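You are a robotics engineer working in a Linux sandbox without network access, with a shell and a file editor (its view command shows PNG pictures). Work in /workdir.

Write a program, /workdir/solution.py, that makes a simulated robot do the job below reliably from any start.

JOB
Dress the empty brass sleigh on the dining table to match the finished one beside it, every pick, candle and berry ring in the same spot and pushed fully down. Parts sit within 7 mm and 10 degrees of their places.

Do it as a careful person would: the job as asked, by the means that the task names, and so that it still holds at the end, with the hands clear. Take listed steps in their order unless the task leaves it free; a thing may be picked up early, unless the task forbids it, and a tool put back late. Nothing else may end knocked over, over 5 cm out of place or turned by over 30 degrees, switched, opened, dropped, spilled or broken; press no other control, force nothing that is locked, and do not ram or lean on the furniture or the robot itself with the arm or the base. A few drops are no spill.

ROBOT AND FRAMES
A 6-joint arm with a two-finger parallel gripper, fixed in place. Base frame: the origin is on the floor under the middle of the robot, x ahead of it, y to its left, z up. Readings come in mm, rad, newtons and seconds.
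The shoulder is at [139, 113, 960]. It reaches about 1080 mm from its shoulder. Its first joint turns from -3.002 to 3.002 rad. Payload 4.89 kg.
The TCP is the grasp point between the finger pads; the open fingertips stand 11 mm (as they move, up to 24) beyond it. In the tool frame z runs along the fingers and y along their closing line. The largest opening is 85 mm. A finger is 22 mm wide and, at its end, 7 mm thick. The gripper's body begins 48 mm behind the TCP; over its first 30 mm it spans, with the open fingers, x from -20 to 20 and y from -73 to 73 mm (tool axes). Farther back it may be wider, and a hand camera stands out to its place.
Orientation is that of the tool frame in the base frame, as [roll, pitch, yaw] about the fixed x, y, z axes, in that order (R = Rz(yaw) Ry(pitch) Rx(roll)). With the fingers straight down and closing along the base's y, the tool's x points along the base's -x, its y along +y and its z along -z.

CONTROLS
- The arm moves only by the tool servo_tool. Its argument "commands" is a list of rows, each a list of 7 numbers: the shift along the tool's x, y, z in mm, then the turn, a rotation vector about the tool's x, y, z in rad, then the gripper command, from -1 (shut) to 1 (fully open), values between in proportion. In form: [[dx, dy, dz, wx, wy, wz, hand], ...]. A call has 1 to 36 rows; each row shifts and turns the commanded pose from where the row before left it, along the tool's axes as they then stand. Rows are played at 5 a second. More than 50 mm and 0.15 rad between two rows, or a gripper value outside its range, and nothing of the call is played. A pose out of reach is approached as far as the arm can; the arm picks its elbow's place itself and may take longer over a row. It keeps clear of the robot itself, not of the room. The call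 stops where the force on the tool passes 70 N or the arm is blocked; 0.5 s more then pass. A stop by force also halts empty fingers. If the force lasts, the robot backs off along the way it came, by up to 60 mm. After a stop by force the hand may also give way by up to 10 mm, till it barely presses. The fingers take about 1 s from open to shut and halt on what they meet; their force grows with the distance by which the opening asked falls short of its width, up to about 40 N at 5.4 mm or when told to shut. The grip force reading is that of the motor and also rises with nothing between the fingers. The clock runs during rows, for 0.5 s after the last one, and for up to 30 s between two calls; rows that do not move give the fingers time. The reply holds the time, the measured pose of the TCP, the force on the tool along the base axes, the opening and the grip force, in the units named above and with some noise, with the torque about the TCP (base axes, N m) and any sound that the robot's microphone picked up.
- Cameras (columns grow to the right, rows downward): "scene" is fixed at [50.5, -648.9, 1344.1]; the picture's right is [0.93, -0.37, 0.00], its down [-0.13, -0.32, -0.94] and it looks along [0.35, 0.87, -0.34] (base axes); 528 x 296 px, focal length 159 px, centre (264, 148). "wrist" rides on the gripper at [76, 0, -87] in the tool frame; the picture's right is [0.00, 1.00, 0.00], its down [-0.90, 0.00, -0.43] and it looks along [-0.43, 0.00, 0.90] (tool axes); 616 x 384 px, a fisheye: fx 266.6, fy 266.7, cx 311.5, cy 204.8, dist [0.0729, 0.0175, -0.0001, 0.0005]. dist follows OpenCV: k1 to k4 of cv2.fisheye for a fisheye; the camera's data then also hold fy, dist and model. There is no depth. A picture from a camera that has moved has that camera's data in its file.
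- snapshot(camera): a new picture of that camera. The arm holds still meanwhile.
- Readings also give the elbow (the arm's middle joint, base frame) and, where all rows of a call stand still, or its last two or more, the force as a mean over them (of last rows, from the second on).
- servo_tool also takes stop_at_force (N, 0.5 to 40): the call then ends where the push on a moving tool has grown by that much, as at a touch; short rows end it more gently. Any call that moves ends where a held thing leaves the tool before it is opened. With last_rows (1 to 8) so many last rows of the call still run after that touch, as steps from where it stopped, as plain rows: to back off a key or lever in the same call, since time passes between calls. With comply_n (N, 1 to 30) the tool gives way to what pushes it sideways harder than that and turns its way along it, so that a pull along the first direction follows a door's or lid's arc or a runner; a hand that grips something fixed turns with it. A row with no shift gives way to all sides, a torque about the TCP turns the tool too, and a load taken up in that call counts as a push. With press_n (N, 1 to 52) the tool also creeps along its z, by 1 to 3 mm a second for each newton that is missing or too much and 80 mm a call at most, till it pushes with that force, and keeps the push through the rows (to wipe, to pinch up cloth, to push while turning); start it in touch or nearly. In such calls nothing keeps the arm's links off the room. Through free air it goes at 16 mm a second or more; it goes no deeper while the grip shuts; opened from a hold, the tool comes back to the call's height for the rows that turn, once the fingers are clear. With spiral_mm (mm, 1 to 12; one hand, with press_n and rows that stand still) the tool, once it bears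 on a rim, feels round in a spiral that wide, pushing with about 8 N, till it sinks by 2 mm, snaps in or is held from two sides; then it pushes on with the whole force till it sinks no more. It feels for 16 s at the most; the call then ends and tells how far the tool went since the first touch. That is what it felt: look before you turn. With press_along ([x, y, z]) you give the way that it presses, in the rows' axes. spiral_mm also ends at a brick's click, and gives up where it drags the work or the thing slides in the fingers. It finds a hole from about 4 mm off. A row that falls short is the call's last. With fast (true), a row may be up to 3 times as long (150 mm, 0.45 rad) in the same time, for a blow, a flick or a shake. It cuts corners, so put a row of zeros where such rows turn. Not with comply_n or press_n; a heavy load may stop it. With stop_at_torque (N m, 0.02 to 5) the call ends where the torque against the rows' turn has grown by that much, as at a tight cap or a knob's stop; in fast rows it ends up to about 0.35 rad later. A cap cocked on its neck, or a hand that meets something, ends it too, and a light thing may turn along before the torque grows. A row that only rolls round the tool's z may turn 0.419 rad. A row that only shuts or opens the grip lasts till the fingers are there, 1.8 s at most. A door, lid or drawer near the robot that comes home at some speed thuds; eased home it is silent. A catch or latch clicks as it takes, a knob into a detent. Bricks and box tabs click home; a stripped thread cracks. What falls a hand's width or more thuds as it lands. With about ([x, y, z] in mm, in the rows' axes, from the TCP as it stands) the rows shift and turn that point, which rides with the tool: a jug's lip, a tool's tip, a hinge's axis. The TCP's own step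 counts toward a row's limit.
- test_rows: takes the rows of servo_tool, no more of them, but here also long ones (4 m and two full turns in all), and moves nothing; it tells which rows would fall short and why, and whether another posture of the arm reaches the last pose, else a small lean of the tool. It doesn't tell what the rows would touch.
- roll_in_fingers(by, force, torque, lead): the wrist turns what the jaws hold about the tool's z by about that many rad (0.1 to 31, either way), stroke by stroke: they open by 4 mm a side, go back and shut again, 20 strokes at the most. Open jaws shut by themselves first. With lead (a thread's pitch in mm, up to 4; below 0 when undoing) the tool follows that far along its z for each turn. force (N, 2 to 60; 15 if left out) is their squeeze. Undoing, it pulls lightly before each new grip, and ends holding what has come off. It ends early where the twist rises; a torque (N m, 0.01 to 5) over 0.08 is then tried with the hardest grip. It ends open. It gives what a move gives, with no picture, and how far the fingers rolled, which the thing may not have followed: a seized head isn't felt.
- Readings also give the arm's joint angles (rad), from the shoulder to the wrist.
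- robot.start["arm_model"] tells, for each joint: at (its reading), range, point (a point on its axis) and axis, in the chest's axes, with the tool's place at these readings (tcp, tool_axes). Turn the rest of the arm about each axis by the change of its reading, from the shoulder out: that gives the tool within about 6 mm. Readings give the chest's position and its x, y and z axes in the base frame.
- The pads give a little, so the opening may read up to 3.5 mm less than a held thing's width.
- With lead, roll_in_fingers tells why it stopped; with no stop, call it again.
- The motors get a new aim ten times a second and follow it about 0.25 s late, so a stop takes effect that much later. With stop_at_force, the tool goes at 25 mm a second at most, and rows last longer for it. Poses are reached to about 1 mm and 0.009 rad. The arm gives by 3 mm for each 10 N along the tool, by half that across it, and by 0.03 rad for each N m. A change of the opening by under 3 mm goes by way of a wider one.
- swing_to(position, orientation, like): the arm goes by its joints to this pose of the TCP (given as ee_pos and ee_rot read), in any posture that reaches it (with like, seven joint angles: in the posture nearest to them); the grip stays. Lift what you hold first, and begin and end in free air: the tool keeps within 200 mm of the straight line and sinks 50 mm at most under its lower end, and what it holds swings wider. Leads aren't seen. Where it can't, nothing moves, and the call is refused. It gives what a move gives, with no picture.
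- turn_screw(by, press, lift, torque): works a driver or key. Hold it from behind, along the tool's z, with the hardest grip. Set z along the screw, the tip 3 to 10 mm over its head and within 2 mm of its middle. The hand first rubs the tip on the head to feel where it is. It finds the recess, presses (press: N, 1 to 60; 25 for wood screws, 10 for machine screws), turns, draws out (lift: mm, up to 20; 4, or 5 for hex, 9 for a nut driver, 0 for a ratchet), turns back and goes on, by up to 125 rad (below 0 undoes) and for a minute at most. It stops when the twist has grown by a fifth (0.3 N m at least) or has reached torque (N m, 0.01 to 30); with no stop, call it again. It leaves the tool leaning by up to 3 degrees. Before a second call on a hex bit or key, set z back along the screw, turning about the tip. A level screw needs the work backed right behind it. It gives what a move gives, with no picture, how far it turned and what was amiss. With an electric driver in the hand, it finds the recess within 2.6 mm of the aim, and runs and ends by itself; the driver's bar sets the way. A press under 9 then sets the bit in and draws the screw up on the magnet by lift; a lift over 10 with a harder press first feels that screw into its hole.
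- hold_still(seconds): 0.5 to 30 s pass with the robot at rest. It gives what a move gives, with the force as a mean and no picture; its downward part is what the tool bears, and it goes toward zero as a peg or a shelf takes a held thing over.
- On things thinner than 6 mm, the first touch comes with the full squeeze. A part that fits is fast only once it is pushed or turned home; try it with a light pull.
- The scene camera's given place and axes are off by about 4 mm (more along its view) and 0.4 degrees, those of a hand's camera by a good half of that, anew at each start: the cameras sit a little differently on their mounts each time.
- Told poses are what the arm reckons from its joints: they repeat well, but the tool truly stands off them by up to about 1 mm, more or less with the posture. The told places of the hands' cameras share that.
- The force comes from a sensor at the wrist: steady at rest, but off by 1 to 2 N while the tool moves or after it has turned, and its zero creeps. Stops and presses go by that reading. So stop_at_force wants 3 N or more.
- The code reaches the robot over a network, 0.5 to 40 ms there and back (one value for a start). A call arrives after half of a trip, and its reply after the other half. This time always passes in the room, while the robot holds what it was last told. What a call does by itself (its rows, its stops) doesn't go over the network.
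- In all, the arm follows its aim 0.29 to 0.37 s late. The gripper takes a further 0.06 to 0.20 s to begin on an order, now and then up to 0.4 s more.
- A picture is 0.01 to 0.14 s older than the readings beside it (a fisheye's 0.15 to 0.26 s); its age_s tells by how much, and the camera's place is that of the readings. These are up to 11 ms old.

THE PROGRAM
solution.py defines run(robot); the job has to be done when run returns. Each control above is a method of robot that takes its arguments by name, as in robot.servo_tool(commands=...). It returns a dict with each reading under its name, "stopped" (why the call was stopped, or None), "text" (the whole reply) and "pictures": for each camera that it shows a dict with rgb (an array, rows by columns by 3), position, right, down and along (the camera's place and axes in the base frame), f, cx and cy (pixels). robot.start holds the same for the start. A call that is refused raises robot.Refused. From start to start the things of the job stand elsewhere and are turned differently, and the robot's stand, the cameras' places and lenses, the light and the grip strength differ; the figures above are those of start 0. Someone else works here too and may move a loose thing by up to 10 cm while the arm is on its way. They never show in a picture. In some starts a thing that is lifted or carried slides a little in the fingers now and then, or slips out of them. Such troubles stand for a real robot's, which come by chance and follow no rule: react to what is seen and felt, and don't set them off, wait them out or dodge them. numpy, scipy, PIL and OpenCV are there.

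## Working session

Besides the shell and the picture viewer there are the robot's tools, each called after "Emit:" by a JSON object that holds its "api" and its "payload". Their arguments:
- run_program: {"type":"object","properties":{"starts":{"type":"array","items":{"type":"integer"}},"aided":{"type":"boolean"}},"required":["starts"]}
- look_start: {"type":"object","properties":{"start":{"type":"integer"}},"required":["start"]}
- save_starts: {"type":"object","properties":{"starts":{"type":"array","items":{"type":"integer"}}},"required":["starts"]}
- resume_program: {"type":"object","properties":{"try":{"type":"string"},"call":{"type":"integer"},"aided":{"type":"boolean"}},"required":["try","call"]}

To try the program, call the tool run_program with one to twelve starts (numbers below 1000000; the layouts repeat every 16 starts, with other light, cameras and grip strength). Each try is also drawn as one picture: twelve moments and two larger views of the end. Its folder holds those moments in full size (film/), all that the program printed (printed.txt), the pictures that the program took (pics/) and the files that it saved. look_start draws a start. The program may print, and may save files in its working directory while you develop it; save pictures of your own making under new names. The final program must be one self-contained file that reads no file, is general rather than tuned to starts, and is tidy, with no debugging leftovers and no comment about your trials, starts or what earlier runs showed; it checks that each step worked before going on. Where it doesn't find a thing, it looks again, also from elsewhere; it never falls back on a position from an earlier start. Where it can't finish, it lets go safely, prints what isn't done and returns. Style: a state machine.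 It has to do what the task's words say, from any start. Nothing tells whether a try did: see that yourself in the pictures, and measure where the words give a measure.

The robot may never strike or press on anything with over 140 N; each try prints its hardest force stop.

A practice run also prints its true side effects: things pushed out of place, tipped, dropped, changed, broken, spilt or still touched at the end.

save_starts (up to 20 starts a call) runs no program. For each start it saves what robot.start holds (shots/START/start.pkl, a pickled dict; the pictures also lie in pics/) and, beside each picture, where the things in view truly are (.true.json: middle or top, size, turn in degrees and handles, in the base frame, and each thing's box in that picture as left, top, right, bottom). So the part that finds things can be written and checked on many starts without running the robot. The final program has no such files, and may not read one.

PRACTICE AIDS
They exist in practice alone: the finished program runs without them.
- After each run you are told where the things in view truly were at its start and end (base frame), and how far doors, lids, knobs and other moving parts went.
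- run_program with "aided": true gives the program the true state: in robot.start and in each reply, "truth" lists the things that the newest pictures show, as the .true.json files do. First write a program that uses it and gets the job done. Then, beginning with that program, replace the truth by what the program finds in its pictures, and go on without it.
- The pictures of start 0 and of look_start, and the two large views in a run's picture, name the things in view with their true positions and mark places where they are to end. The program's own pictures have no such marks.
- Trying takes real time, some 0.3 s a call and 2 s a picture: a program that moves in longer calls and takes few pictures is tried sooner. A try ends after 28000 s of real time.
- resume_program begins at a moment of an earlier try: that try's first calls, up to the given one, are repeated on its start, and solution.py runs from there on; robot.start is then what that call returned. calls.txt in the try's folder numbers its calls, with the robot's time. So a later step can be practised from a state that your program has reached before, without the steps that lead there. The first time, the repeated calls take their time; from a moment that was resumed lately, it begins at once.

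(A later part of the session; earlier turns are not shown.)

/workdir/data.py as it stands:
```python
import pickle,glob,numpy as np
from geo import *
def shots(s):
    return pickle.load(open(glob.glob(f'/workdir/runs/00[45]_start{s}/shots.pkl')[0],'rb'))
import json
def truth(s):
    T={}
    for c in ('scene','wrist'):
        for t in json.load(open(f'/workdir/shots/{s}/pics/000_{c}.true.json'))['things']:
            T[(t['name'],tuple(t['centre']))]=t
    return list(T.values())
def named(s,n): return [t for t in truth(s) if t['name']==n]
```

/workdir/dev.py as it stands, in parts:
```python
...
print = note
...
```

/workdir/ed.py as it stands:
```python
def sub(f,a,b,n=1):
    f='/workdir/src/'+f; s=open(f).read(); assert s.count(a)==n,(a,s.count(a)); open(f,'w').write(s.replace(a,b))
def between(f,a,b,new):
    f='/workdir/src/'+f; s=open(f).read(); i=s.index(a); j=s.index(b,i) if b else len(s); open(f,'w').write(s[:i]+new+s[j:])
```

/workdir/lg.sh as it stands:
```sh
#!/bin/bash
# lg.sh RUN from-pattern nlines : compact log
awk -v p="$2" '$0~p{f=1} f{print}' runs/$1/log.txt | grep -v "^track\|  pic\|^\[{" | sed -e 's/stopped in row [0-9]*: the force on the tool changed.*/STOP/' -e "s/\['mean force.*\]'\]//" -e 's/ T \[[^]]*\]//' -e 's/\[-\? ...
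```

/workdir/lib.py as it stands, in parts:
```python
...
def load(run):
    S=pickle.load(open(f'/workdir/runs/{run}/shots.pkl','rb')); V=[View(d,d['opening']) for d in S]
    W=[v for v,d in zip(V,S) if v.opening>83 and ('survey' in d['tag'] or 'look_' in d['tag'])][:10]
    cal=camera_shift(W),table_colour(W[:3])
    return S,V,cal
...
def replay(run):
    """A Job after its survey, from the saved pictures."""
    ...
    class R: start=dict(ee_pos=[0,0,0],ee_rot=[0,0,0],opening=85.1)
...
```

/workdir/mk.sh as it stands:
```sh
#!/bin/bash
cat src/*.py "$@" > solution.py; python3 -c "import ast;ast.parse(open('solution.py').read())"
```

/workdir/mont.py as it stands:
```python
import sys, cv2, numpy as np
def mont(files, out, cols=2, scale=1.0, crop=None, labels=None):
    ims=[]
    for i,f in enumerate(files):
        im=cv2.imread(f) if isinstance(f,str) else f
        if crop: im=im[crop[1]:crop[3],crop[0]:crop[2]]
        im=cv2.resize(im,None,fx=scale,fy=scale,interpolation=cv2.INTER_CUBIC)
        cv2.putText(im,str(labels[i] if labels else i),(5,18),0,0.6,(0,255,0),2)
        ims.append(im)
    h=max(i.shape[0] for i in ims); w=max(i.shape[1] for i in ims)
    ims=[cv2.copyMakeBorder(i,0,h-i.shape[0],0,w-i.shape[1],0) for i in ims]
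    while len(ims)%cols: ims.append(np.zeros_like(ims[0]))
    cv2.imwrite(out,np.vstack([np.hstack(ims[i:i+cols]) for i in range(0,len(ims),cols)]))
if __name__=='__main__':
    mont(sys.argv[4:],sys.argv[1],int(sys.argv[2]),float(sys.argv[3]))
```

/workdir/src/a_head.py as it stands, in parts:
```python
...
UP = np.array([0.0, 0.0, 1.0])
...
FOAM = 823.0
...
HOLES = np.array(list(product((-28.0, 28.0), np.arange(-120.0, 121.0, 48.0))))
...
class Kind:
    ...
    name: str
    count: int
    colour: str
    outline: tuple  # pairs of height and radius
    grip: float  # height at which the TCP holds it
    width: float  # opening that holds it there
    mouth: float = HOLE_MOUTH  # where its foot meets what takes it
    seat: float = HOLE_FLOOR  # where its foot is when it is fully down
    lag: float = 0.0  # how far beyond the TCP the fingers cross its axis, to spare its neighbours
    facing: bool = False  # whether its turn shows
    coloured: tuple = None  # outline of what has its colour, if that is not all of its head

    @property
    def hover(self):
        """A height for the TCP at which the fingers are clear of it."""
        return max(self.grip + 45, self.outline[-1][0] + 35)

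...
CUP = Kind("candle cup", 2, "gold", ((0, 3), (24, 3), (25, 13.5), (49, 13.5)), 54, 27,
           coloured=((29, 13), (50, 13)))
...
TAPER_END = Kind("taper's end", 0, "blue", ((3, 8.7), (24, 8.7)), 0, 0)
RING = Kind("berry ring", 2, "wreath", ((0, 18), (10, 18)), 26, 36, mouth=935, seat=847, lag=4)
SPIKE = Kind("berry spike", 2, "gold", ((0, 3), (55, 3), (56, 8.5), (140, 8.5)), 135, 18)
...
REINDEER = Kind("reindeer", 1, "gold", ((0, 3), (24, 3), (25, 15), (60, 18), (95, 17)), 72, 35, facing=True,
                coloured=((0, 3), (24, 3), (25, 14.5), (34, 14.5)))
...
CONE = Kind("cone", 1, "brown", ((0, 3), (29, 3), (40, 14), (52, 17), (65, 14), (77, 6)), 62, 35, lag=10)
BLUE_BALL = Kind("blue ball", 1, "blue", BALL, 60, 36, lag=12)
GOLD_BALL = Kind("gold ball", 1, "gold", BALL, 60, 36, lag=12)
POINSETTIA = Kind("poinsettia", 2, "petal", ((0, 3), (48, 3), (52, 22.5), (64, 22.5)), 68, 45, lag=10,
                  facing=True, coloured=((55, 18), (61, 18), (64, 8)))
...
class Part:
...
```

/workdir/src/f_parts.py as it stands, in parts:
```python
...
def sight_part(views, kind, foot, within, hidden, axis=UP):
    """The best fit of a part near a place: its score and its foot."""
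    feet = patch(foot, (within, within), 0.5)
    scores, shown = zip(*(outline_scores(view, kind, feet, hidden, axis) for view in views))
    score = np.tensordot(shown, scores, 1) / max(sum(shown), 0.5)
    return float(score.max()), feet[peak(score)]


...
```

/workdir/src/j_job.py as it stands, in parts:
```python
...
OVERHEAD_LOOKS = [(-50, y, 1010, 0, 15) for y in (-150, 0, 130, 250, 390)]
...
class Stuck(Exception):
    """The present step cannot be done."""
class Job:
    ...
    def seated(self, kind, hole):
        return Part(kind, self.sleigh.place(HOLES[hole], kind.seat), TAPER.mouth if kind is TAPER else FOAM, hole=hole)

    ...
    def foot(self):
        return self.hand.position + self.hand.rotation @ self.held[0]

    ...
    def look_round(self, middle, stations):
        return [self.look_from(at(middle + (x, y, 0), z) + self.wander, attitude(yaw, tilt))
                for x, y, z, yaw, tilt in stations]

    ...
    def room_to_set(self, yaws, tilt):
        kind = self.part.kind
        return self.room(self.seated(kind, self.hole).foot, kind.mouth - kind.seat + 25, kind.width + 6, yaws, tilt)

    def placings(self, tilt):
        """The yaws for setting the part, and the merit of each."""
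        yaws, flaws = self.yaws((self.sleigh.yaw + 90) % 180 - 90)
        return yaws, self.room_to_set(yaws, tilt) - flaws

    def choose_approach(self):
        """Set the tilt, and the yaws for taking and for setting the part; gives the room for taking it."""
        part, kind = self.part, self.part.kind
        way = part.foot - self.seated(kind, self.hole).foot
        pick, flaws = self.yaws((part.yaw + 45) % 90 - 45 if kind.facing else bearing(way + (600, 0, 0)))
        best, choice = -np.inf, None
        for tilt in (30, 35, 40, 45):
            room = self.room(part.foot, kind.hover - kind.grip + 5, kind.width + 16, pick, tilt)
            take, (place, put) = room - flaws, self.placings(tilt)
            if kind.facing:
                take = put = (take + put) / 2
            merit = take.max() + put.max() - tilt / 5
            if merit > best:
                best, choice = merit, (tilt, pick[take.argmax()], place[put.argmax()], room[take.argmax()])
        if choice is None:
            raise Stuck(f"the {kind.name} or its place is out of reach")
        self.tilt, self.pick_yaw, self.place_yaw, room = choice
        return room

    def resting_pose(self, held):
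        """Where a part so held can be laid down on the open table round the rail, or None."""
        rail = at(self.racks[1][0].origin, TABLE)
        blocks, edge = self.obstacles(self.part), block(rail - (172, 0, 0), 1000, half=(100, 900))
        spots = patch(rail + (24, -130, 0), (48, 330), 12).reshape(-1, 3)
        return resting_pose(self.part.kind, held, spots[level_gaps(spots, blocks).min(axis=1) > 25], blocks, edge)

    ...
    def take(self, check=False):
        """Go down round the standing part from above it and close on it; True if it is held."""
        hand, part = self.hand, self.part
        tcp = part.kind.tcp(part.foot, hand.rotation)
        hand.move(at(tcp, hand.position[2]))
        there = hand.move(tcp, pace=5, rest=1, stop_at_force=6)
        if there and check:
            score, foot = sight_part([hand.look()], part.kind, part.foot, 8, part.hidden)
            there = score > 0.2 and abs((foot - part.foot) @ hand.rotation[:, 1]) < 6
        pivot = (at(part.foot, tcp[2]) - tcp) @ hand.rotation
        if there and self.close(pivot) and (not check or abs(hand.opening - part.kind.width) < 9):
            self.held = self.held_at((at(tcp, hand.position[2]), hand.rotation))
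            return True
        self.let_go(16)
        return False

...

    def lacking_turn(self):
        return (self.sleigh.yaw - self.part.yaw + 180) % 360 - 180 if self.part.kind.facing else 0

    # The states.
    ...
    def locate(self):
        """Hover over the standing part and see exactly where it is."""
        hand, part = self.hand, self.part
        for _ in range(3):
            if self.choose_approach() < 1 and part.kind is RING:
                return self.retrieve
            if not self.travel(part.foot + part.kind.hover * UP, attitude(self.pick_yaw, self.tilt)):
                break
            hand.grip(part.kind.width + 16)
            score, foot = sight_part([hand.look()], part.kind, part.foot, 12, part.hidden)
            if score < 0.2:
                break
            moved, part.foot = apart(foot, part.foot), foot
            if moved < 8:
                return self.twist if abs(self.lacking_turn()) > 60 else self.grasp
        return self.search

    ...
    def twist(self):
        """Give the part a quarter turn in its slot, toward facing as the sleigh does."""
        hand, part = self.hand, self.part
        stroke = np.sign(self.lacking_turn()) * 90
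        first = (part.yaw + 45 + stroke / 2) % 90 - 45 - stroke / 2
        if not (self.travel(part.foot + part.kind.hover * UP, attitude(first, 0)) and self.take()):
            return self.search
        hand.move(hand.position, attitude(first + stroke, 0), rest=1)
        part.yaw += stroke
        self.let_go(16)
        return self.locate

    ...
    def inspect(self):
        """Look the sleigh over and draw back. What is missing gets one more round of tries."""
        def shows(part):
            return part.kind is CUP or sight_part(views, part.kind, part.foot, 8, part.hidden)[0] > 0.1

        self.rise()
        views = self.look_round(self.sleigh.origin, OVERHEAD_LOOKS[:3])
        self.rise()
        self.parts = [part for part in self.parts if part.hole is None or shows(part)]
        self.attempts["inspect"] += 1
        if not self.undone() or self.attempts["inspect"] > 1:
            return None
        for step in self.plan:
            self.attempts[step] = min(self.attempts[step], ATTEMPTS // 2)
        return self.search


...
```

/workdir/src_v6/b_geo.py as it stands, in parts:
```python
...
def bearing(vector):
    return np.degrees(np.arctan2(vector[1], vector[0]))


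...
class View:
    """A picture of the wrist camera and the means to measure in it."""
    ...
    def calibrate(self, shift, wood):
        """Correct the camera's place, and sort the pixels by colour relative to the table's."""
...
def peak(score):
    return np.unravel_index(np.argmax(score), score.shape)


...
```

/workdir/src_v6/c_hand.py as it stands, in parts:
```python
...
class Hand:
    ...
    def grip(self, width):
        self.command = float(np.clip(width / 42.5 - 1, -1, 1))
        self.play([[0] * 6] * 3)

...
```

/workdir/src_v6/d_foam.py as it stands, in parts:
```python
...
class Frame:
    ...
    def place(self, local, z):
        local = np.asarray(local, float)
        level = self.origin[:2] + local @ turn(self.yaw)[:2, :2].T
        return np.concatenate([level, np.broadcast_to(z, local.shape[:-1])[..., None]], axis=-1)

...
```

```bash
cd /workdir && ./lg.sh 024_start108 "STATE grasp berry ring" 24 170; echo; awk '/STATE grasp poinsettia/{n++} n==2' runs/025_start109/log.txt | grep -v "  pic" | sed -e 's/stopped in row [0-9]*: the force on the tool changed.*/STOP/' -e "s/\['mean force.*\]'\]//" -e 's/ T \[[^]]*\]//' | head -32 | cut -c1-170
```

```text
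STATE grasp berry ring 7 tries 0
  # 163 take<grasp t 236.3 [734.9, -647.6, 831.4] [0.525, 2.415] F [0.1, -0.4, -0.2] w 52.1 0.0  
  # 164 take<grasp t 239.2 [734.5, -647.3, 785.7] [0.525, 2.415] F [-0.1, 0.6, 0.4] w 52.1 0.0  
sight_part take berry ring 0.68 [735.56, -648.02, 760.0] off 1.12
  # 166 grip<close t 241.1 [734.4, -647.3, 785.8] [0.525, 2.415] F [-0.3, 0.1, 0.9] w 34.4 28.1  
  # 167 grasp<g t 242.8 [734.2, -647.0, 817.9] [0.525, 2.415] F [-0.4, 0.3, -0.1] w 34.4 28.2  
STATE carry berry ring 7 tries 0 tilt 30 lean [-0.5, 0.84, 0.0] held [12.93, -0.08, 22.33]
  # 168 travel<carry t 244.5 [734.8, -646.3, 992.5] [0.525, 2.415] F [0.0, 0.3, -0.7] w 34.4 27.4  
  # 169 travel<carry t 247.4 [872.8, -304.9, 991.1] [0.524, -3.056] F [-2.4, 1.4, 0.7] w 34.4 27.2  
  # 170 travel<carry t 248.9 [873.0, -305.0, 984.6] [0.524, -3.058] F [-0.1, 0.5, 0.4] w 34.4 27.7  
STATE align berry ring 7 tries 0
  # 172 align<g t 250.9 [873.3, -305.0, 969.0] [0.524, -3.058] F [0.6, -0.4, 0.1] w 34.4 27.5  
sight_part see_foot berry ring 0.73 [871.86, -305.3, 943.59] off 2.06
STATE insert berry ring 7 tries 0 tilt 30 lean [-0.5, 0.84, 0.0] held [14.62, 0.58, 21.35]
  # 174 set_down<insert t 252.3 [874.4, -304.2, 962.6] [0.524, -3.058] F [-0.3, 0.1, -0.1] w 33.2 27.5  
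  # 175 set_down<insert t 257.3 [874.3, -305.0, 885.2] [0.524, -3.058] F [0.0, 0.0, 0.1] w 33.2 27.5 STOP
STATE release berry ring 7 tries 0 tilt 30 lean [-0.5, 0.84, 0.0] held [14.62, 0.58, 21.35]
  # 176 release<g t 258.9 [874.7, -304.8, 881.9] [0.529, -3.056] F [1.3, -0.2, -0.8] w 33.2 27.9 STOP
  # 177 release<g t 260.3 [874.5, -305.1, 882.4] [0.525, -3.058] F [2.2, -0.1, 4.0] w 33.2 28.0  
  # 178 grip<let_go t 262.2 [874.7, -304.7, 882.3] [0.525, -3.058] F [-0.1, 0.1, -0.2] w 41.6 0.0  
  # 179 let_go<release t 263.9 [874.0, -304.8, 909.9] [0.525, -3.058] F [0.3, 0.1, -0.2] w 41.6 0.1  
STATE verify berry ring 7 tries 0
sight_part verify berry ring 0.49 [875.56, -304.73, 847.0] off 2.06
STATE locate berry ring 10 tries 0

STATE grasp poinsettia 5 tries 0
  # 229 take<grasp t 352.6 [664.0, 146.5, 878.1] [3.14, 0.519, -2.887] F [0.4, -0.5, 0.4] w 61.1 0.0  
  # 230 take<grasp t 355.2 [663.7, 146.6, 832.9] [3.14, 0.519, -2.887] F [-0.6, 0.3, 0.3] w 61.1 0.1  
sight_part take poinsettia 0.53 [670.09, 146.99, 765.3] off 1.58
  # 232 grip<close t 357.1 [663.8, 146.5, 833.2] [3.14, 0.522, -2.887] F [0.0, 0.2, 0.1] w 44.1 34.9  
  # 233 grasp<g t 358.7 [663.4, 146.3, 865.0] [3.14, 0.522, -2.887] F [-0.1, 0.7, -0.6] w 44.1 35.9  
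STATE carry poinsettia 5 tries 0 tilt 30 lean [-0.5, 0.0, 0.0] held [29.56, -0.08, 61.33]
  # 234 travel<carry t 360.0 [663.9, 146.3, 957.9] [3.14, 0.522, -2.887] F [-0.5, -0.1, -0.8] w 44.1 35.5  
  # 235 travel<carry t 363.8 [867.7, -359.8, 958.4] [-3.14, 0.526, -2.868] F [-0.3, 0.3, 0.0] w 44.1 35.7  
  # 236 travel<carry t 366.6 [865.1, -360.3, 913.9] [-3.14, 0.524, -2.859] F [-0.6, -0.5, 0.0] w 44.1 35.7  
STATE align poinsettia 5 tries 0
  # 238 align<g t 368.3 [865.4, -360.2, 900.2] [-3.14, 0.524, -2.859] F [-0.6, 0.6, -0.3] w 44.1 35.6  
find_tip see_foot exp [870.94, -359.02, 832.52] hole [870.07, -359.88, 823.0] seen [870.5, -359.15, 832.52]
STATE insert poinsettia 5 tries 0 tilt 30 lean [-0.5, 0.0, 0.0] held [29.96, -0.09, 61.1]
  # 240 set_down<insert t 369.8 [865.0, -361.7, 891.4] [-3.14, 0.525, -2.859] F [0.1, 0.6, 0.1] w 44.1 35.3  
  # 241 set_down<insert t 371.9 [864.9, -360.9, 870.4] [-3.14, 0.524, -2.859] F [0.0, 0.4, 0.4] w 44.1 35.6 STOP
STATE release poinsettia 5 tries 0 tilt 30 lean [-0.5, 0.0, 0.0] held [29.96, -0.09, 61.1]
  # 242 release<g t 373.2 [864.8, -360.7, 869.8] [-3.131, 0.524, -2.855] F [0.1, -0.1, 0.8] w 44.1 35.9 STOP
  # 243 release<g t 374.6 [864.9, -360.7, 869.7] [-3.129, 0.525, -2.854] F [0.0, 0.7, 4.9] w 44.1 35.4  
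  # 244 grip<let_go t 376.9 [864.7, -361.2, 870.0] [-3.128, 0.524, -2.855] F [0.0, -2.5, 1.4] w 50.8 0.0  
  # 245 let_go<release t 378.5 [865.1, -361.0, 896.2] [-3.129, 0.524, -2.855] F [0.3, 0.3, -0.9] w 50.8 0.1  
STATE verify poinsettia 5 tries 0
sight_part verify poinsettia 0.59 [871.13, -359.27, 798.0] off 1.12
STATE locate candle cup 7 tries 0
  # 247 travel<locate t 379.6 [865.0, -360.9, 906.6] [-3.129, 0.524, -2.855] F [0.5, 0.3, 0.1] w 50.8 0.1  
  # 248 travel<locate t 382.0 [679.0, -109.1, 906.8] [-3.138, 0.527, -3.005] F [-0.2, 0.1, 0.5] w 50.8 0.1  
  # 249 travel<locate t 384.8 [679.1, -109.5, 864.1] [3.14, 0.525, -3.009] F [0.1, 0.4, 0.5] w 50.8 0.0  
  # 250 grip<locate t 386.4 [679.2, -109.5, 864.2] [3.131, 0.52, -3.013] F [-0.7, -0.4, 0.9] w 42.8 0.1  
sight_part locate candle cup 0.76 [680.64, -108.61, 765.3] off 1.58
STATE grasp candle cup 7 tries 0
  # 252 take<grasp t 387.3 [680.1, -108.8, 864.2] [3.131, 0.52, -3.013] F [-0.1, -0.4, 0.3] w 42.8 0.0  
  # 253 take<grasp t 389.9 [681.3, -107.8, 818.9] [3.131, 0.52, -3.013] F [-0.4, 0.2, 0.0] w 42.8 0.2  
```

```bash
cd /workdir && ls runs/025_start109 | head -20; python3 - <<'E'
import json,glob,os
for r in ('025_start109','024_start109'):
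    for f in sorted(glob.glob(f'runs/{r}/*.json'))+sorted(glob.glob(f'runs/{r}/film/*.json'))[-2:]: print(f)
E
cat runs/025_start109/printed.txt | tail -3 | cut -c1-600
```

```text
calls.txt
film
film.png
log.txt
pics
printed.txt
shots.pkl
solution.py
done [] sear misses 0 t 799.5
```

```bash
cd /workdir && cat > t68.py <<'E'
from lib import *
import sys
# the last pictures over the poinsettia: its fitted height
for run in sys.argv[1:]:
    j=replay(run); S=pickle.load(open(f'runs/{run}/shots.pkl','rb')); V=[View(d,d['opening']).calibrate(*j.hand.calibration) for d in S[-3:]]
    for hole in [h for k,h in j.plan if k is POINSETTIA]:
        f=j.sleigh.place(HOLES[hole],798)
        print(run,hole,[(dz,round(sight_part(V,POINSETTIA,f+dz*UP,6,FOAM)[0],3)) for dz in (-4,-2,0,2,4,6,8)])
E
python3 t68.py 025_start109 024_start109 024_start108; grep -h "truly, at the end" -r runs/025_start109 2>/dev/null | head -1 | cut -c1-300; ls runs/025_start109/film | head -30
```

```text
025_start109 2 [(-4, 0.33), (-2, 0.36), (0, 0.376), (2, 0.376), (4, 0.374), (6, 0.365), (8, 0.351)]
025_start109 5 [(-4, 0.118), (-2, 0.13), (0, 0.14), (2, 0.143), (4, 0.148), (6, 0.148), (8, 0.146)]
024_start109 2 [(-4, 0.299), (-2, 0.325), (0, 0.345), (2, 0.355), (4, 0.356), (6, 0.343), (8, 0.334)]
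024_start109 5 [(-4, 0.114), (-2, 0.128), (0, 0.143), (2, 0.153), (4, 0.152), (6, 0.151), (8, 0.144)]
024_start108 2 [(-4, 0.53), (-2, 0.537), (0, 0.53), (2, 0.514), (4, 0.491), (6, 0.463), (8, 0.428)]
024_start108 5 [(-4, 0.467), (-2, 0.46), (0, 0.451), (2, 0.442), (4, 0.432), (6, 0.417), (8, 0.395)]
00_0s.png
01_35s.png
02_62s.png
03_96s.png
04_137s.png
05_194s.png
06_244s.png
07_344s.png
08_478s.png
09_622s.png
10_694s.png
11_799s.png
```

```bash
cd /workdir && cat > t69.py <<'E'
from lib import *
j=replay('025_start109')
done=j.plan[:5]; print([(k.name,h) for k,h in j.plan]); print(j.sleigh, j.racks[0][0])
j.parts=[j.seated(k,h) for k,h in done]+[p for p in j.parts if p.kind not in (REINDEER,CONE,BLUE_BALL,GOLD_BALL)]
j.part=max([p for p in j.parts if p.kind is POINSETTIA and p.hole is None],key=lambda p:p.foot[1]); j.hole=5; j.attempts[POINSETTIA,5]=1
print('room',j.choose_approach(),j.tilt,j.pick_yaw,j.place_yaw)
yaws=np.arange(-70,71,10)+(j.sleigh.yaw+90)%180-90; print(yaws.round())
for tilt in (10,15,20,25,30,35,40,45): print(tilt,j.room_to_set(yaws,tilt).round(1))
print(j.yaws(0)[1][:3])
E
python3 t69.py
```

```text
[('reindeer', 0), ('cone', 3), ('blue ball', 4), ('gold ball', 1), ('poinsettia', 2), ('poinsettia', 5), ('candle cup', 7), ('candle cup', 10), ('taper', 7), ('taper', 10), ('berry ring', 7), ('berry ring', 10), ('berry spike', 8), ('berry spike', 9), ('fir', 6), ('fir', 11)]
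Frame(origin=array([ 830.08, -243.5 ,  823.  ]), yaw=np.float64(185.69299940833193)) Frame(origin=array([745.37, 112.27, 765.3 ]), yaw=np.float64(4.93277030241309))
room 6.829019989302345 30 14.93277030241309 15.692999408331957
[-64. -54. -44. -34. -24. -14.  -4.   6.  16.  26.  36.  46.  56.  66.  76.]
10 [ 7.   7.   6.   3.5 -0.6 -3.8 -4.3 -3.3 -2.7 -3.8 -2.8  0.5 -0.6  0.8 -inf]
15 [ 7.   7.   5.5  3.1  0.2 -3.8 -4.8 -3.5 -2.9 -3.9 -2.9 -0.4 -1.   0.8 -inf]
20 [ 7.   7.   5.   2.6 -0.  -4.1 -5.1 -3.7 -3.3 -4.5 -4.  -1.8 -0.9  0.2 -inf]
25 [ 7.   7.   4.6  2.3  0.1 -3.9 -5.4 -3.9 -3.6 -4.8 -5.  -3.  -0.9 -1.1 -inf]
30 [ 7.   7.   4.3  2.1  0.5 -4.  -5.6 -4.1 -3.9 -4.2 -4.1 -4.2 -2.4 -inf -inf]
35 [ 7.   7.   4.5  2.8 -0.1 -4.1 -5.6 -4.4 -4.2 -3.8 -3.3 -4.8 -3.  -inf -inf]
40 [ 7.   7.   5.5  4.3 -0.5 -4.5 -5.4 -4.8 -4.4 -3.9 -3.2 -4.5 -4.4 -inf -inf]
45 [ 7.   7.   7.   4.1 -1.3 -4.8 -5.3 -4.8 -4.6 -4.2 -3.5 -4.2 -4.4 -inf -inf]
[2.33 2.17 2.  ]
```

```bash
cd /workdir && cat > t70.py <<'E'
from lib import *
import sys
for run in sys.argv[1:]:
    j=replay(run); S=pickle.load(open(f'runs/{run}/shots.pkl','rb')); mk=lambda d:View(d,d['opening']).calibrate(*j.hand.calibration)
    V=[mk(d) for d in S[-3:]]; E=[mk(d) for d in S[3:6]]; R=[]
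    for k,h in j.plan:
        if k is CUP: continue
        p=j.seated(k,h)
        R.append((k.name,h,sight_part(V,k,p.foot,8,p.hidden)[0],max(sight_part([v],k,p.foot,8,p.hidden)[0] for v in V),sight_part(E,k,p.foot,8,p.hidden)[0],max(sight_part([v],k,p.foot,8,p.hidden)[0] for v in E)))
    f=lambda r,i:f'{r[0]}{r[1]} {r[i]:.2f}'
    print(run,'| mean',f(min(R,key=lambda r:r[2]),2),'| best view',f(min(R,key=lambda r:r[3]),3),'| empty mean',f(max(R,key=lambda r:r[4]),4),'| empty best',f(max(R,key=lambda r:r[5]),5),flush=True)
E
(python3 t70.py 025_start109 024_start109 025_start110 025_start111 026_start15 026_start25 > o1.txt 2>&1 & python3 t70.py 026_start116 026_start117 026_start118 026_start119 026_start120 026_start121 > o2.txt 2>&1; wait); cat o1.txt o2.txt
```

```text
025_start109 | mean poinsettia5 0.14 | best view poinsettia5 0.27 | empty mean poinsettia5 0.10 | empty best poinsettia5 0.26
024_start109 | mean poinsettia5 0.15 | best view poinsettia5 0.29 | empty mean poinsettia5 0.10 | empty best poinsettia5 0.26
025_start110 | mean berry ring7 0.27 | best view berry ring7 0.29 | empty mean berry spike9 0.05 | empty best berry spike9 0.12
025_start111 | mean berry ring10 0.27 | best view berry ring10 0.31 | empty mean berry spike9 0.06 | empty best berry spike9 0.16
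026_start15 | mean berry ring10 0.29 | best view berry ring7 0.31 | empty mean berry spike9 0.06 | empty best berry spike9 0.16
026_start25 | mean berry ring7 0.27 | best view berry ring7 0.29 | empty mean berry spike9 0.01 | empty best berry spike9 0.04
026_start116 | mean berry ring7 0.29 | best view berry ring10 0.31 | empty mean berry spike9 0.05 | empty best berry spike9 0.12
026_start117 | mean berry ring10 0.24 | best view berry ring10 0.27 | empty mean berry spike9 0.02 | empty best poinsettia5 0.06
026_start118 | mean berry ring7 0.25 | best view berry ring7 0.28 | empty mean berry spike9 0.06 | empty best berry spike9 0.16
026_start119 | mean berry ring7 0.26 | best view berry ring7 0.29 | empty mean berry spike9 0.05 | empty best berry spike9 0.14
026_start120 | mean berry ring7 0.26 | best view berry ring7 0.29 | empty mean berry spike9 0.03 | empty best berry spike9 0.08
026_start121 | mean berry ring7 0.25 | best view berry ring7 0.27 | empty mean berry spike8 0.01 | empty best poinsettia5 0.03
```

```bash
cd /workdir && cat > e.py <<'E'
from ed import *
sub('a_head.py','mouth=935, seat=847, lag=4)','mouth=935, seat=847, lag=9)')
sub('a_head.py','# how far beyond the TCP the fingers cross its axis, to spare its neighbours','# how far beyond the TCP the fingers cross its axis')
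between('j_job.py','        pick, flaws = self.yaws((part.yaw + 45)','    def resting_pose(self, held):','''        pick, flaws = self.yaws((part.yaw + 45) % 90 - 45 if kind is REINDEER else bearing(way + (600, 0, 0)))
        best, choice = -np.inf, None
        for tilt in (30, 35, 40, 45):
            room = self.room(part.foot, kind.hover - kind.grip + 5, kind.width + 16, pick, tilt)
            place, put = self.placings(tilt)
            twists = np.ceil((abs(self.lacking_turn(pick[:, None], place)) - 2.5) / 90)
            merits = (room - flaws)[:, None] + put - 4 * twists - tilt / 5
            i, j = peak(merits)
            if merits[i, j] > best:
                best, choice = merits[i, j], (tilt, pick[i], place[j], room[i])
        if choice is None:
            raise Stuck(f"the {kind.name} or its place is out of reach")
        self.tilt, self.pick_yaw, self.place_yaw, room = choice
        self.place_yaw += (self.lacking_turn(self.pick_yaw, self.place_yaw) + 2.5) % 5 - 2.5
        return room

''')
sub('j_job.py','''    def lacking_turn(self):
        return (self.sleigh.yaw - self.part.yaw + 180) % 360 - 180 if self.part.kind.facing else 0
''','''    def lacking_turn(self, pick_yaw, place_yaw):
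        """How far a part that is taken and set at these yaws would be from facing as the sleigh does."""
        lack = self.sleigh.yaw - self.part.yaw - (place_yaw - pick_yaw)
        return self.part.kind.facing * ((lack + 180) % 360 - 180)
''')
sub('j_job.py','''        hand, part = self.hand, self.part
        for _ in range(3):
            if self.choose_approach() < 1''','''        hand, part = self.hand, self.part
        if hand.opening > 80:
            hand.grip(part.kind.width + 16)
        for _ in range(3):
            if self.choose_approach() < 1''')
sub('j_job.py','return self.twist if abs(self.lacking_turn()) > 60 else self.grasp','return self.twist if abs(self.lacking_turn(self.pick_yaw, self.place_yaw)) > 2 else self.grasp')
sub('j_job.py','''        """Give the part a quarter turn in its slot, toward facing as the sleigh does."""''','''        """Give the part up to a quarter turn in its slot, so that it will face as the sleigh does."""''')
sub('j_job.py','stroke = np.sign(self.lacking_turn()) * 90','stroke = np.clip(self.lacking_turn(self.pick_yaw, self.place_yaw), -90, 90)')
sub('j_job.py','views = self.look_round(self.sleigh.origin, OVERHEAD_LOOKS[:3])','views = self.look_round(self.sleigh.origin + (70, 0, 0), OVERHEAD_LOOKS[:3])')
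E
python3 e.py; awk 'length>120' src/*.py; cat > t71.py <<'E'
from lib import *
import sys
# plan every step of a layout: the room for taking and setting, and the twists
for run in sys.argv[1:]:
    j=replay(run); out=[]
    for k,h in j.plan:
        j.part=min([p for p in j.parts if p.kind is k and p.hole is None],key=lambda p:sum(p.foot[:2])); j.hole=h; j.attempts[k,h]=1; T=[]
        for n in range(6):
            room=j.choose_approach(); lack=j.lacking_turn(j.pick_yaw,j.place_yaw)
            if abs(lack)<=2: break
            s=np.clip(lack,-90,90); j.part.yaw+=s; T.append(round(s))
        put=j.room_to_set([j.place_yaw],j.tilt)[0]
        if min(room,put)<2.5 or T or k is POINSETTIA: out.append(f'{k.name[-5:]}{h}:{room:.1f}/{put:.1f}@{j.tilt},{j.pick_yaw:.0f},{j.place_yaw:.0f}{T or ""}')
        j.parts.remove(j.part); j.parts.append(j.seated(k,h))
    print(run[9:],*out,flush=True)
E
(python3 t71.py $(cd runs; ls -d 023_*) > o1.txt 2>&1 & python3 t71.py $(cd runs; ls -d 024_*) > o2.txt 2>&1; wait); cat o1.txt o2.txt
```

```text
100 ettia2:7.0/5.5@30,42,48 ettia5:7.0/0.1@30,21,27
101 ettia2:7.0/5.0@30,44,37 ettia5:7.0/0.2@30,25,18
102 ettia2:7.0/5.2@30,60,54 ettia5:7.0/-0.0@30,39,33
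103 ettia2:7.0/6.3@30,42,55 ettia5:7.0/0.2@30,20,34
104 ettia2:7.0/5.6@30,50,47 ettia5:7.0/0.2@30,30,26
105 ettia2:7.0/6.5@30,57,55 ettia5:7.0/0.2@30,36,35
106 ettia2:7.0/4.5@30,39,40 ettia5:7.0/-0.1@30,20,20
107  ring10:-12.8/7.0@30,-52,-5 ettia2:7.0/5.6@30,54,45 ettia5:7.0/0.2@30,34,25
108 ettia2:7.0/6.4@30,53,57 ettia5:7.0/0.2@30,32,35
109 ndeer0:7.0/7.0@30,5,6[-90, -90] ettia2:7.0/7.0@30,34,-55[-90] ettia5:7.0/6.7@30,52,-52[-75]
110 ettia2:7.0/4.9@30,51,50 ettia5:7.0/-0.2@30,30,30
111 ettia2:7.0/5.0@30,50,51 ettia5:7.0/-0.3@30,29,29
112 ettia2:7.0/5.0@30,56,49 ettia5:7.0/-0.0@30,36,29
113 ettia2:7.0/5.4@30,50,48 ettia5:7.0/0.2@30,30,28
114 ettia2:7.0/4.8@30,62,57 ettia5:7.0/0.2@30,46,41
115 ettia2:7.0/4.4@30,42,53 ettia5:7.0/0.2@30,25,37
```

```bash
cd /workdir && for r in 023_start100 023_start102 023_start106 024_start114; do for h in 2 5; do awk "/STATE align poinsettia $h/{f=1} f&&/align<g t/{print; exit}" runs/$r/log.txt | awk -v r=$r -v h=$h '{gsub(/[\[\],]/,""); printf "%s hole %s yaw %.0f\n", r,h,($11*57.296+360)%360-180}'; done; done; cat > t72.py <<'E'
from lib import *
j=replay('023_start100')
j.parts=[j.seated(k,h) for k,h in j.plan[:-1]]+[Part(POINSETTIA,np.array([650,100,765.]))]; j.part=j.parts[-1]; j.hole=5; j.attempts[POINSETTIA,5]=1
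yaws=np.arange(-70,71,10)+(j.sleigh.yaw+90)%180-90; print(yaws.round())
for tilt in (30,35,40,45): print(tilt,j.room_to_set(yaws,tilt).round(1))
E
python3 t72.py
```

```text
023_start100 hole 2 yaw 54
023_start100 hole 5 yaw 24
023_start102 hole 2 yaw 59
023_start102 hole 5 yaw 29
023_start106 hole 2 yaw 47
023_start106 hole 5 yaw 18
024_start114 hole 2 yaw 63
024_start114 hole 5 yaw 33
[-71. -61. -51. -41. -31. -21. -11.  -1.   9.  19.  29.  39.  49.  59.  69.]
30 [-2.1 -1.6 -2.4 -4.2 -4.1 -4.2 -3.9 -4.1 -5.6 -4.   0.2  0.2 -2.   0.2 -2.1]
35 [-1.8 -3.4 -1.9 -4.8 -3.3 -3.8 -4.2 -4.4 -5.6 -4.1 -0.1  0.2 -1.8 -0.6 -1.5]
40 [-3.7 -5.  -3.  -3.9 -3.2 -3.9 -4.4 -4.6 -5.4 -4.5 -0.5  0.2 -1.5 -1.5 -1.2]
45 [-4.7 -3.6 -3.9 -3.2 -3.5 -4.2 -4.6 -4.5 -5.3 -4.8 -1.3  0.3 -0.5 -0.9 -1. ]
```

```bash
cd /workdir && ./mk.sh dev.py x3.py
```

```text
(no output)
```

Emit:
{"api": "run_program", "payload": {"starts": [125,117,25,122,123,124]}}

```text
start 125: the program ran to its end; ended at 714 s after 462 calls; force stops 0; side effects: none; picture: runs/027_start125/film.png
truly, at the start (base frame, mm): brass sleigh middle [830.0, -240.0, 822.0], turned 95.0 degrees; poinsettia pick middle [668.0, 147.0, 797.0], turned -85.0 degrees; poinsettia pick middle [675.0, 68.0, 797.0], turned -85.0 degrees; berry spike middle [741.0, 188.0, 835.0], turned -85.0 degrees; berry spike middle [753.0, 39.0, 835.0], turned -85.0 degrees; snowy fir pick middle [816.0, 194.0, 842.0], turned -85.0 degrees; short taper middle [746.0, 114.0, 819.0], turned -85.0 degrees; short taper middle [821.0, 120.0, 819.0], turned -85.0 degrees; snowy fir pick middle [829.0, 45.0, 842.0], turned -85.0 degrees; candle cup middle [673.0, -42.0, 790.0], turned -85.0 degrees; candle cup middle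 [679.0, -108.0, 790.0], turned -85.0 degrees; cone pick middle [684.0, -175.0, 804.0], turned -85.0 degrees; ball pick middle [690.0, -242.0, 800.0], turned -85.0 degrees; ball pick middle [695.0, -309.0, 800.0], turned -85.0 degrees; reindeer pick middle [701.0, -377.0, 813.0], turned -85.0 degrees; berry ring middle [670.0, -445.0, 765.0], turned -90.0 degrees
truly, at the end (base frame, mm): brass sleigh middle [830.0, -240.0, 822.0], turned 96.0 degrees; poinsettia pick middle [869.0, -360.0, 830.0], turned 95.0 degrees; poinsettia pick middle [856.0, -216.0, 830.0], turned 95.0 degrees; berry spike middle [806.0, -271.0, 868.0], turned -115.0 degrees; berry spike middle [802.0, -221.0, 868.0], turned -105.0 degrees; snowy fir pick middle [813.0, -367.0, 874.0], turned -163.0 degrees; short taper middle [796.0, -174.0, 881.0], turned -110.0 degrees; short taper middle [809.0, -317.0, 881.0], turned -102.0 degrees; snowy fir pick middle [790.0, -124.0, 875.0], turned -55.0 degrees; candle cup middle [809.0, -317.0, 822.0], turned -107.0 degrees; candle cup middle [796.0, -174.0, 822.0], turned -88.0 degrees; cone pick middle [860.0, -264.0, 836.0], turned -92.0 degrees; ball pick middle [865.0, -311.0, 832.0], turned -139.0 degrees; ball pick middle [851.0, -168.0, 832.0], turned -117.0 degrees; reindeer pick middle [846.0, -119.0, 846.0], turned 96.0 degrees; berry ring middle [807.0, -317.0, 852.0], turned -95.0 degrees
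done []  misses 0 t 714.3

start 117: the program ran to its end; ended at 639 s after 407 calls; force stops 0; side effects: none; picture: runs/027_start117/film.png
truly, at the start (base frame, mm): brass sleigh middle [855.0, -216.0, 822.0], turned -102.0 degrees; poinsettia pick middle [735.0, 191.0, 797.0], turned -95.0 degrees; poinsettia pick middle [729.0, 111.0, 797.0], turned -95.0 degrees; berry spike middle [814.0, 219.0, 835.0], turned -95.0 degrees; berry spike middle [801.0, 70.0, 835.0], turned -95.0 degrees; snowy fir pick middle [889.0, 213.0, 842.0], turned -95.0 degrees; short taper middle [807.0, 145.0, 819.0], turned -95.0 degrees; snowy fir pick middle [877.0, 63.0, 842.0], turned -95.0 degrees; candle cup middle [712.0, -78.0, 790.0], turned -89.0 degrees; candle cup middle [714.0, -145.0, 790.0], turned -89.0 degrees; cone pick middle [715.0, -212.0, 804.0], turned -89.0 degrees; ball pick middle [717.0, -279.0, 800.0], turned -89.0 degrees; ball pick middle [718.0, -346.0, 800.0], turned -89.0 degrees; reindeer pick middle [720.0, -415.0, 813.0], turned -89.0 degrees; berry ring middle [737.0, -492.0, 765.0], turned 57.0 degrees; berry ring middle [731.0, -568.0, 765.0], turned 140.0 degrees
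truly, at the end (base frame, mm): brass sleigh middle [855.0, -216.0, 822.0], turned -102.0 degrees; poinsettia pick middle [853.0, -90.0, 830.0], turned -101.0 degrees; poinsettia pick middle [824.0, -231.0, 830.0], turned -100.0 degrees; berry spike middle [888.0, -197.0, 868.0], turned -150.0 degrees; berry spike middle [878.0, -242.0, 868.0], turned -138.0 degrees; snowy fir pick middle [909.0, -103.0, 874.0], turned -96.0 degrees; short taper middle [869.0, -289.0, 881.0], turned -152.0 degrees; short taper middle [898.0, -148.0, 881.0], turned -118.0 degrees; snowy fir pick middle [858.0, -338.0, 875.0], turned -179.0 degrees; candle cup middle [898.0, -148.0, 822.0], turned -111.0 degrees; candle cup middle [869.0, -289.0, 822.0], turned -98.0 degrees; cone pick middle [833.0, -184.0, 836.0], turned -97.0 degrees; ball pick middle [843.0, -137.0, 832.0], turned -34.0 degrees; ball pick middle [814.0, -277.0, 832.0], turned -148.0 degrees; reindeer pick middle [804.0, -325.0, 845.0], turned -103.0 degrees; berry ring middle [898.0, -148.0, 852.0], turned 28.0 degrees
done []  misses 0 t 639.2

start 25: the program ran to its end; ended at 686 s after 429 calls; force stops 0; side effects: none; picture: runs/027_start25/film.png
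truly, at the start (base frame, mm): brass sleigh middle [799.0, -346.0, 822.0], turned -86.0 degrees; poinsettia pick middle [653.0, 75.0, 797.0], turned -85.0 degrees; poinsettia pick middle [660.0, -5.0, 797.0], turned -85.0 degrees; berry spike middle [726.0, 115.0, 835.0], turned -85.0 degrees; berry spike middle [739.0, -33.0, 835.0], turned -85.0 degrees; snowy fir pick middle [801.0, 122.0, 842.0], turned -85.0 degrees; short taper middle [732.0, 42.0, 819.0], turned -85.0 degrees; short taper middle [806.0, 48.0, 819.0], turned -85.0 degrees; snowy fir pick middle [814.0, -27.0, 842.0], turned -85.0 degrees; candle cup middle [662.0, -109.0, 790.0], turned -87.0 degrees; candle cup middle [666.0, -176.0, 790.0], turned -87.0 degrees; cone pick middle [669.0, -242.0, 804.0], turned -87.0 degrees; ball pick middle [672.0, -309.0, 800.0], turned -87.0 degrees; ball pick middle [676.0, -376.0, 800.0], turned -87.0 degrees; reindeer pick middle [679.0, -445.0, 813.0], turned -87.0 degrees; berry ring middle [682.0, -577.0, 765.0], turned -83.0 degrees
truly, at the end (base frame, mm): brass sleigh middle [799.0, -346.0, 822.0], turned -86.0 degrees; poinsettia pick middle [762.0, -226.0, 830.0], turned -86.0 degrees; poinsettia pick middle [772.0, -369.0, 830.0], turned -86.0 degrees; berry spike middle [827.0, -319.0, 868.0], turned -131.0 degrees; berry spike middle [828.0, -365.0, 868.0], turned -106.0 degrees; snowy fir pick middle [820.0, -222.0, 875.0], turned -72.0 degrees; short taper middle [831.0, -414.0, 881.0], turned -108.0 degrees; short taper middle [821.0, -270.0, 881.0], turned -95.0 degrees; snowy fir pick middle [834.0, -463.0, 874.0], turned -159.0 degrees; candle cup middle [821.0, -270.0, 822.0], turned -108.0 degrees; candle cup middle [832.0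, -413.0, 822.0], turned -131.0 degrees; cone pick middle [769.0, -322.0, 836.0], turned -92.0 degrees; ball pick middle [765.0, -274.0, 832.0], turned -28.0 degrees; ball pick middle [775.0, -417.0, 832.0], turned -142.0 degrees; reindeer pick middle [779.0, -466.0, 845.0], turned -86.0 degrees; berry ring middle [820.0, -270.0, 852.0], turned -46.0 degrees
done [] prob prob prob misses 3 t 686.0

start 122: the program ran to its end; ended at 683 s after 445 calls; force stops 0; side effects: none; picture: runs/027_start122/film.png
truly, at the start (base frame, mm): brass sleigh middle [854.0, -340.0, 822.0], turned -98.0 degrees; poinsettia pick middle [751.0, 75.0, 797.0], turned -98.0 degrees; poinsettia pick middle [739.0, -4.0, 797.0], turned -98.0 degrees; berry spike middle [831.0, 98.0, 835.0], turned -98.0 degrees; berry spike middle [809.0, -50.0, 835.0], turned -98.0 degrees; snowy fir pick middle [905.0, 87.0, 842.0], turned -98.0 degrees; short taper middle [819.0, 25.0, 819.0], turned -98.0 degrees; short taper middle [893.0, 14.0, 819.0], turned -98.0 degrees; snowy fir pick middle [883.0, -61.0, 842.0], turned -98.0 degrees; candle cup middle [728.0, -121.0, 790.0], turned -90.0 degrees; candle cup middle [728.0, -188.0, 790.0], turned -90.0 degrees; cone pick middle [728.0, -255.0, 804.0], turned -90.0 degrees; ball pick middle [728.0, -322.0, 800.0], turned -90.0 degrees; ball pick middle [728.0, -389.0, 800.0], turned -90.0 degrees; reindeer pick middle [729.0, -458.0, 813.0], turned -90.0 degrees; berry ring middle [717.0, -530.0, 765.0], turned -28.0 degrees
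truly, at the end (base frame, mm): brass sleigh middle [854.0, -340.0, 822.0], turned -98.0 degrees; poinsettia pick middle [843.0, -214.0, 830.0], turned -85.0 degrees; poinsettia pick middle [823.0, -357.0, 830.0], turned -96.0 degrees; berry spike middle [884.0, -318.0, 868.0], turned -148.0 degrees; berry spike middle [880.0, -363.0, 868.0], turned -137.0 degrees; snowy fir pick middle [899.0, -223.0, 874.0], turned -93.0 degrees; short taper middle [873.0, -412.0, 881.0], turned -154.0 degrees; short taper middle [889.0, -268.0, 881.0], turned -161.0 degrees; snowy fir pick middle [864.0, -460.0, 875.0], turned -179.0 degrees; candle cup middle [891.0, -269.0, 823.0], turned -115.0 degrees; candle cup middle [872.0, -412.0, 822.0], turned -149.0 degrees; cone pick middle [830.0, -309.0, 836.0], turned -105.0 degrees; ball pick middle [836.0, -261.0, 832.0], turned -41.0 degrees; ball pick middle [816.0, -404.0, 832.0], turned -154.0 degrees; reindeer pick middle [810.0, -453.0, 846.0], turned -98.0 degrees; berry ring middle [888.0, -268.0, 852.0], turned -3.0 degrees
done [] sear misses 0 t 683.4

start 123: the program ran to its end; ended at 835 s after 512 calls; force stops 0; side effects: none; picture: runs/027_start123/film.png
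truly, at the start (base frame, mm): brass sleigh middle [838.0, -238.0, 822.0], turned -95.0 degrees; poinsettia pick middle [705.0, 101.0, 797.0], turned -86.0 degrees; poinsettia pick middle [711.0, 22.0, 797.0], turned -86.0 degrees; berry spike middle [779.0, 141.0, 835.0], turned -86.0 degrees; berry spike middle [788.0, -8.0, 835.0], turned -86.0 degrees; snowy fir pick middle [853.0, 146.0, 842.0], turned -86.0 degrees; short taper middle [783.0, 67.0, 819.0], turned -86.0 degrees; short taper middle [858.0, 72.0, 819.0], turned -86.0 degrees; snowy fir pick middle [864.0, -4.0, 842.0], turned -86.0 degrees; candle cup middle [704.0, -93.0, 790.0], turned -87.0 degrees; candle cup middle [707.0, -159.0, 790.0], turned -87.0 degrees; cone pick middle [710.0, -226.0, 804.0], turned -87.0 degrees; ball pick middle [713.0, -293.0, 800.0], turned -87.0 degrees; ball pick middle [716.0, -360.0, 800.0], turned -87.0 degrees; reindeer pick middle [720.0, -429.0, 813.0], turned -87.0 degrees; berry ring middle [848.0, -461.0, 765.0], turned 84.0 degrees
truly, at the end (base frame, mm): brass sleigh middle [838.0, -238.0, 822.0], turned -95.0 degrees; poinsettia pick middle [820.0, -113.0, 830.0], turned -95.0 degrees; poinsettia pick middle [808.0, -256.0, 830.0], turned -95.0 degrees; berry spike middle [870.0, -214.0, 868.0], turned -130.0 degrees; berry spike middle [866.0, -261.0, 868.0], turned -116.0 degrees; snowy fir pick middle [878.0, -118.0, 875.0], turned -75.0 degrees; short taper middle [861.0, -309.0, 881.0], turned -117.0 degrees; short taper middle [873.0, -165.0, 881.0], turned -108.0 degrees; snowy fir pick middle [856.0, -357.0, 874.0], turned 176.0 degrees; candle cup middle [872.0, -165.0, 822.0], turned -102.0 degrees; candle cup middle [861.0,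 -309.0, 822.0], turned -95.0 degrees; cone pick middle [813.0, -209.0, 836.0], turned -90.0 degrees; ball pick middle [817.0, -161.0, 832.0], turned -28.0 degrees; ball pick middle [805.0, -304.0, 832.0], turned -141.0 degrees; reindeer pick middle [801.0, -353.0, 845.0], turned -95.0 degrees; berry ring middle [871.0, -165.0, 852.0], turned -155.0 degrees
done [] retr: ring lay_ sear sear prob misses 1 t 835.5

start 124: the program ran to its end; ended at 638 s after 405 calls; force stops 0; side effects: none; picture: runs/027_start124/film.png
truly, at the start (base frame, mm): brass sleigh middle [838.0, -239.0, 822.0], turned -85.0 degrees; poinsettia pick middle [692.0, 130.0, 797.0], turned -89.0 degrees; poinsettia pick middle [694.0, 50.0, 797.0], turned -89.0 degrees; berry spike middle [767.0, 165.0, 835.0], turned -89.0 degrees; berry spike middle [770.0, 16.0, 835.0], turned -89.0 degrees; snowy fir pick middle [842.0, 167.0, 842.0], turned -89.0 degrees; short taper middle [768.0, 91.0, 819.0], turned -89.0 degrees; snowy fir pick middle [846.0, 17.0, 842.0], turned -89.0 degrees; candle cup middle [720.0, -83.0, 790.0], turned -90.0 degrees; candle cup middle [720.0, -150.0, 790.0], turned -90.0 degrees; cone pick middle [720.0, -217.0, 804.0], turned -90.0 degrees; ball pick middle [720.0, -284.0, 800.0], turned -90.0 degrees; ball pick middle [720.0, -351.0, 800.0], turned -90.0 degrees; reindeer pick middle [720.0, -419.0, 813.0], turned -90.0 degrees; berry ring middle [756.0, -496.0, 765.0], turned -100.0 degrees; berry ring middle [732.0, -644.0, 765.0], turned 147.0 degrees
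truly, at the end (base frame, mm): brass sleigh middle [838.0, -239.0, 822.0], turned -85.0 degrees; poinsettia pick middle [799.0, -118.0, 830.0], turned -85.0 degrees; poinsettia pick middle [812.0, -262.0, 830.0], turned -85.0 degrees; berry spike middle [865.0, -211.0, 868.0], turned -126.0 degrees; berry spike middle [869.0, -257.0, 868.0], turned -112.0 degrees; snowy fir pick middle [856.0, -115.0, 875.0], turned -66.0 degrees; short taper middle [872.0, -305.0, 881.0], turned -100.0 degrees; short taper middle [858.0, -161.0, 881.0], turned -99.0 degrees; snowy fir pick middle [875.0, -355.0, 874.0], turned -157.0 degrees; candle cup middle [859.0, -161.0, 822.0], turned -95.0 degrees; candle cup middle [872.0, -305.0, 822.0], turned -74.0 degrees; cone pick middle [808.0, -214.0, 836.0], turned -85.0 degrees; ball pick middle [803.0, -167.0, 832.0], turned -23.0 degrees; ball pick middle [816.0, -310.0, 832.0], turned -135.0 degrees; reindeer pick middle [821.0, -358.0, 845.0], turned -85.0 degrees; berry ring middle [857.0, -161.0, 852.0], turned -115.0 degrees
done []  misses 0 t 637.5
```

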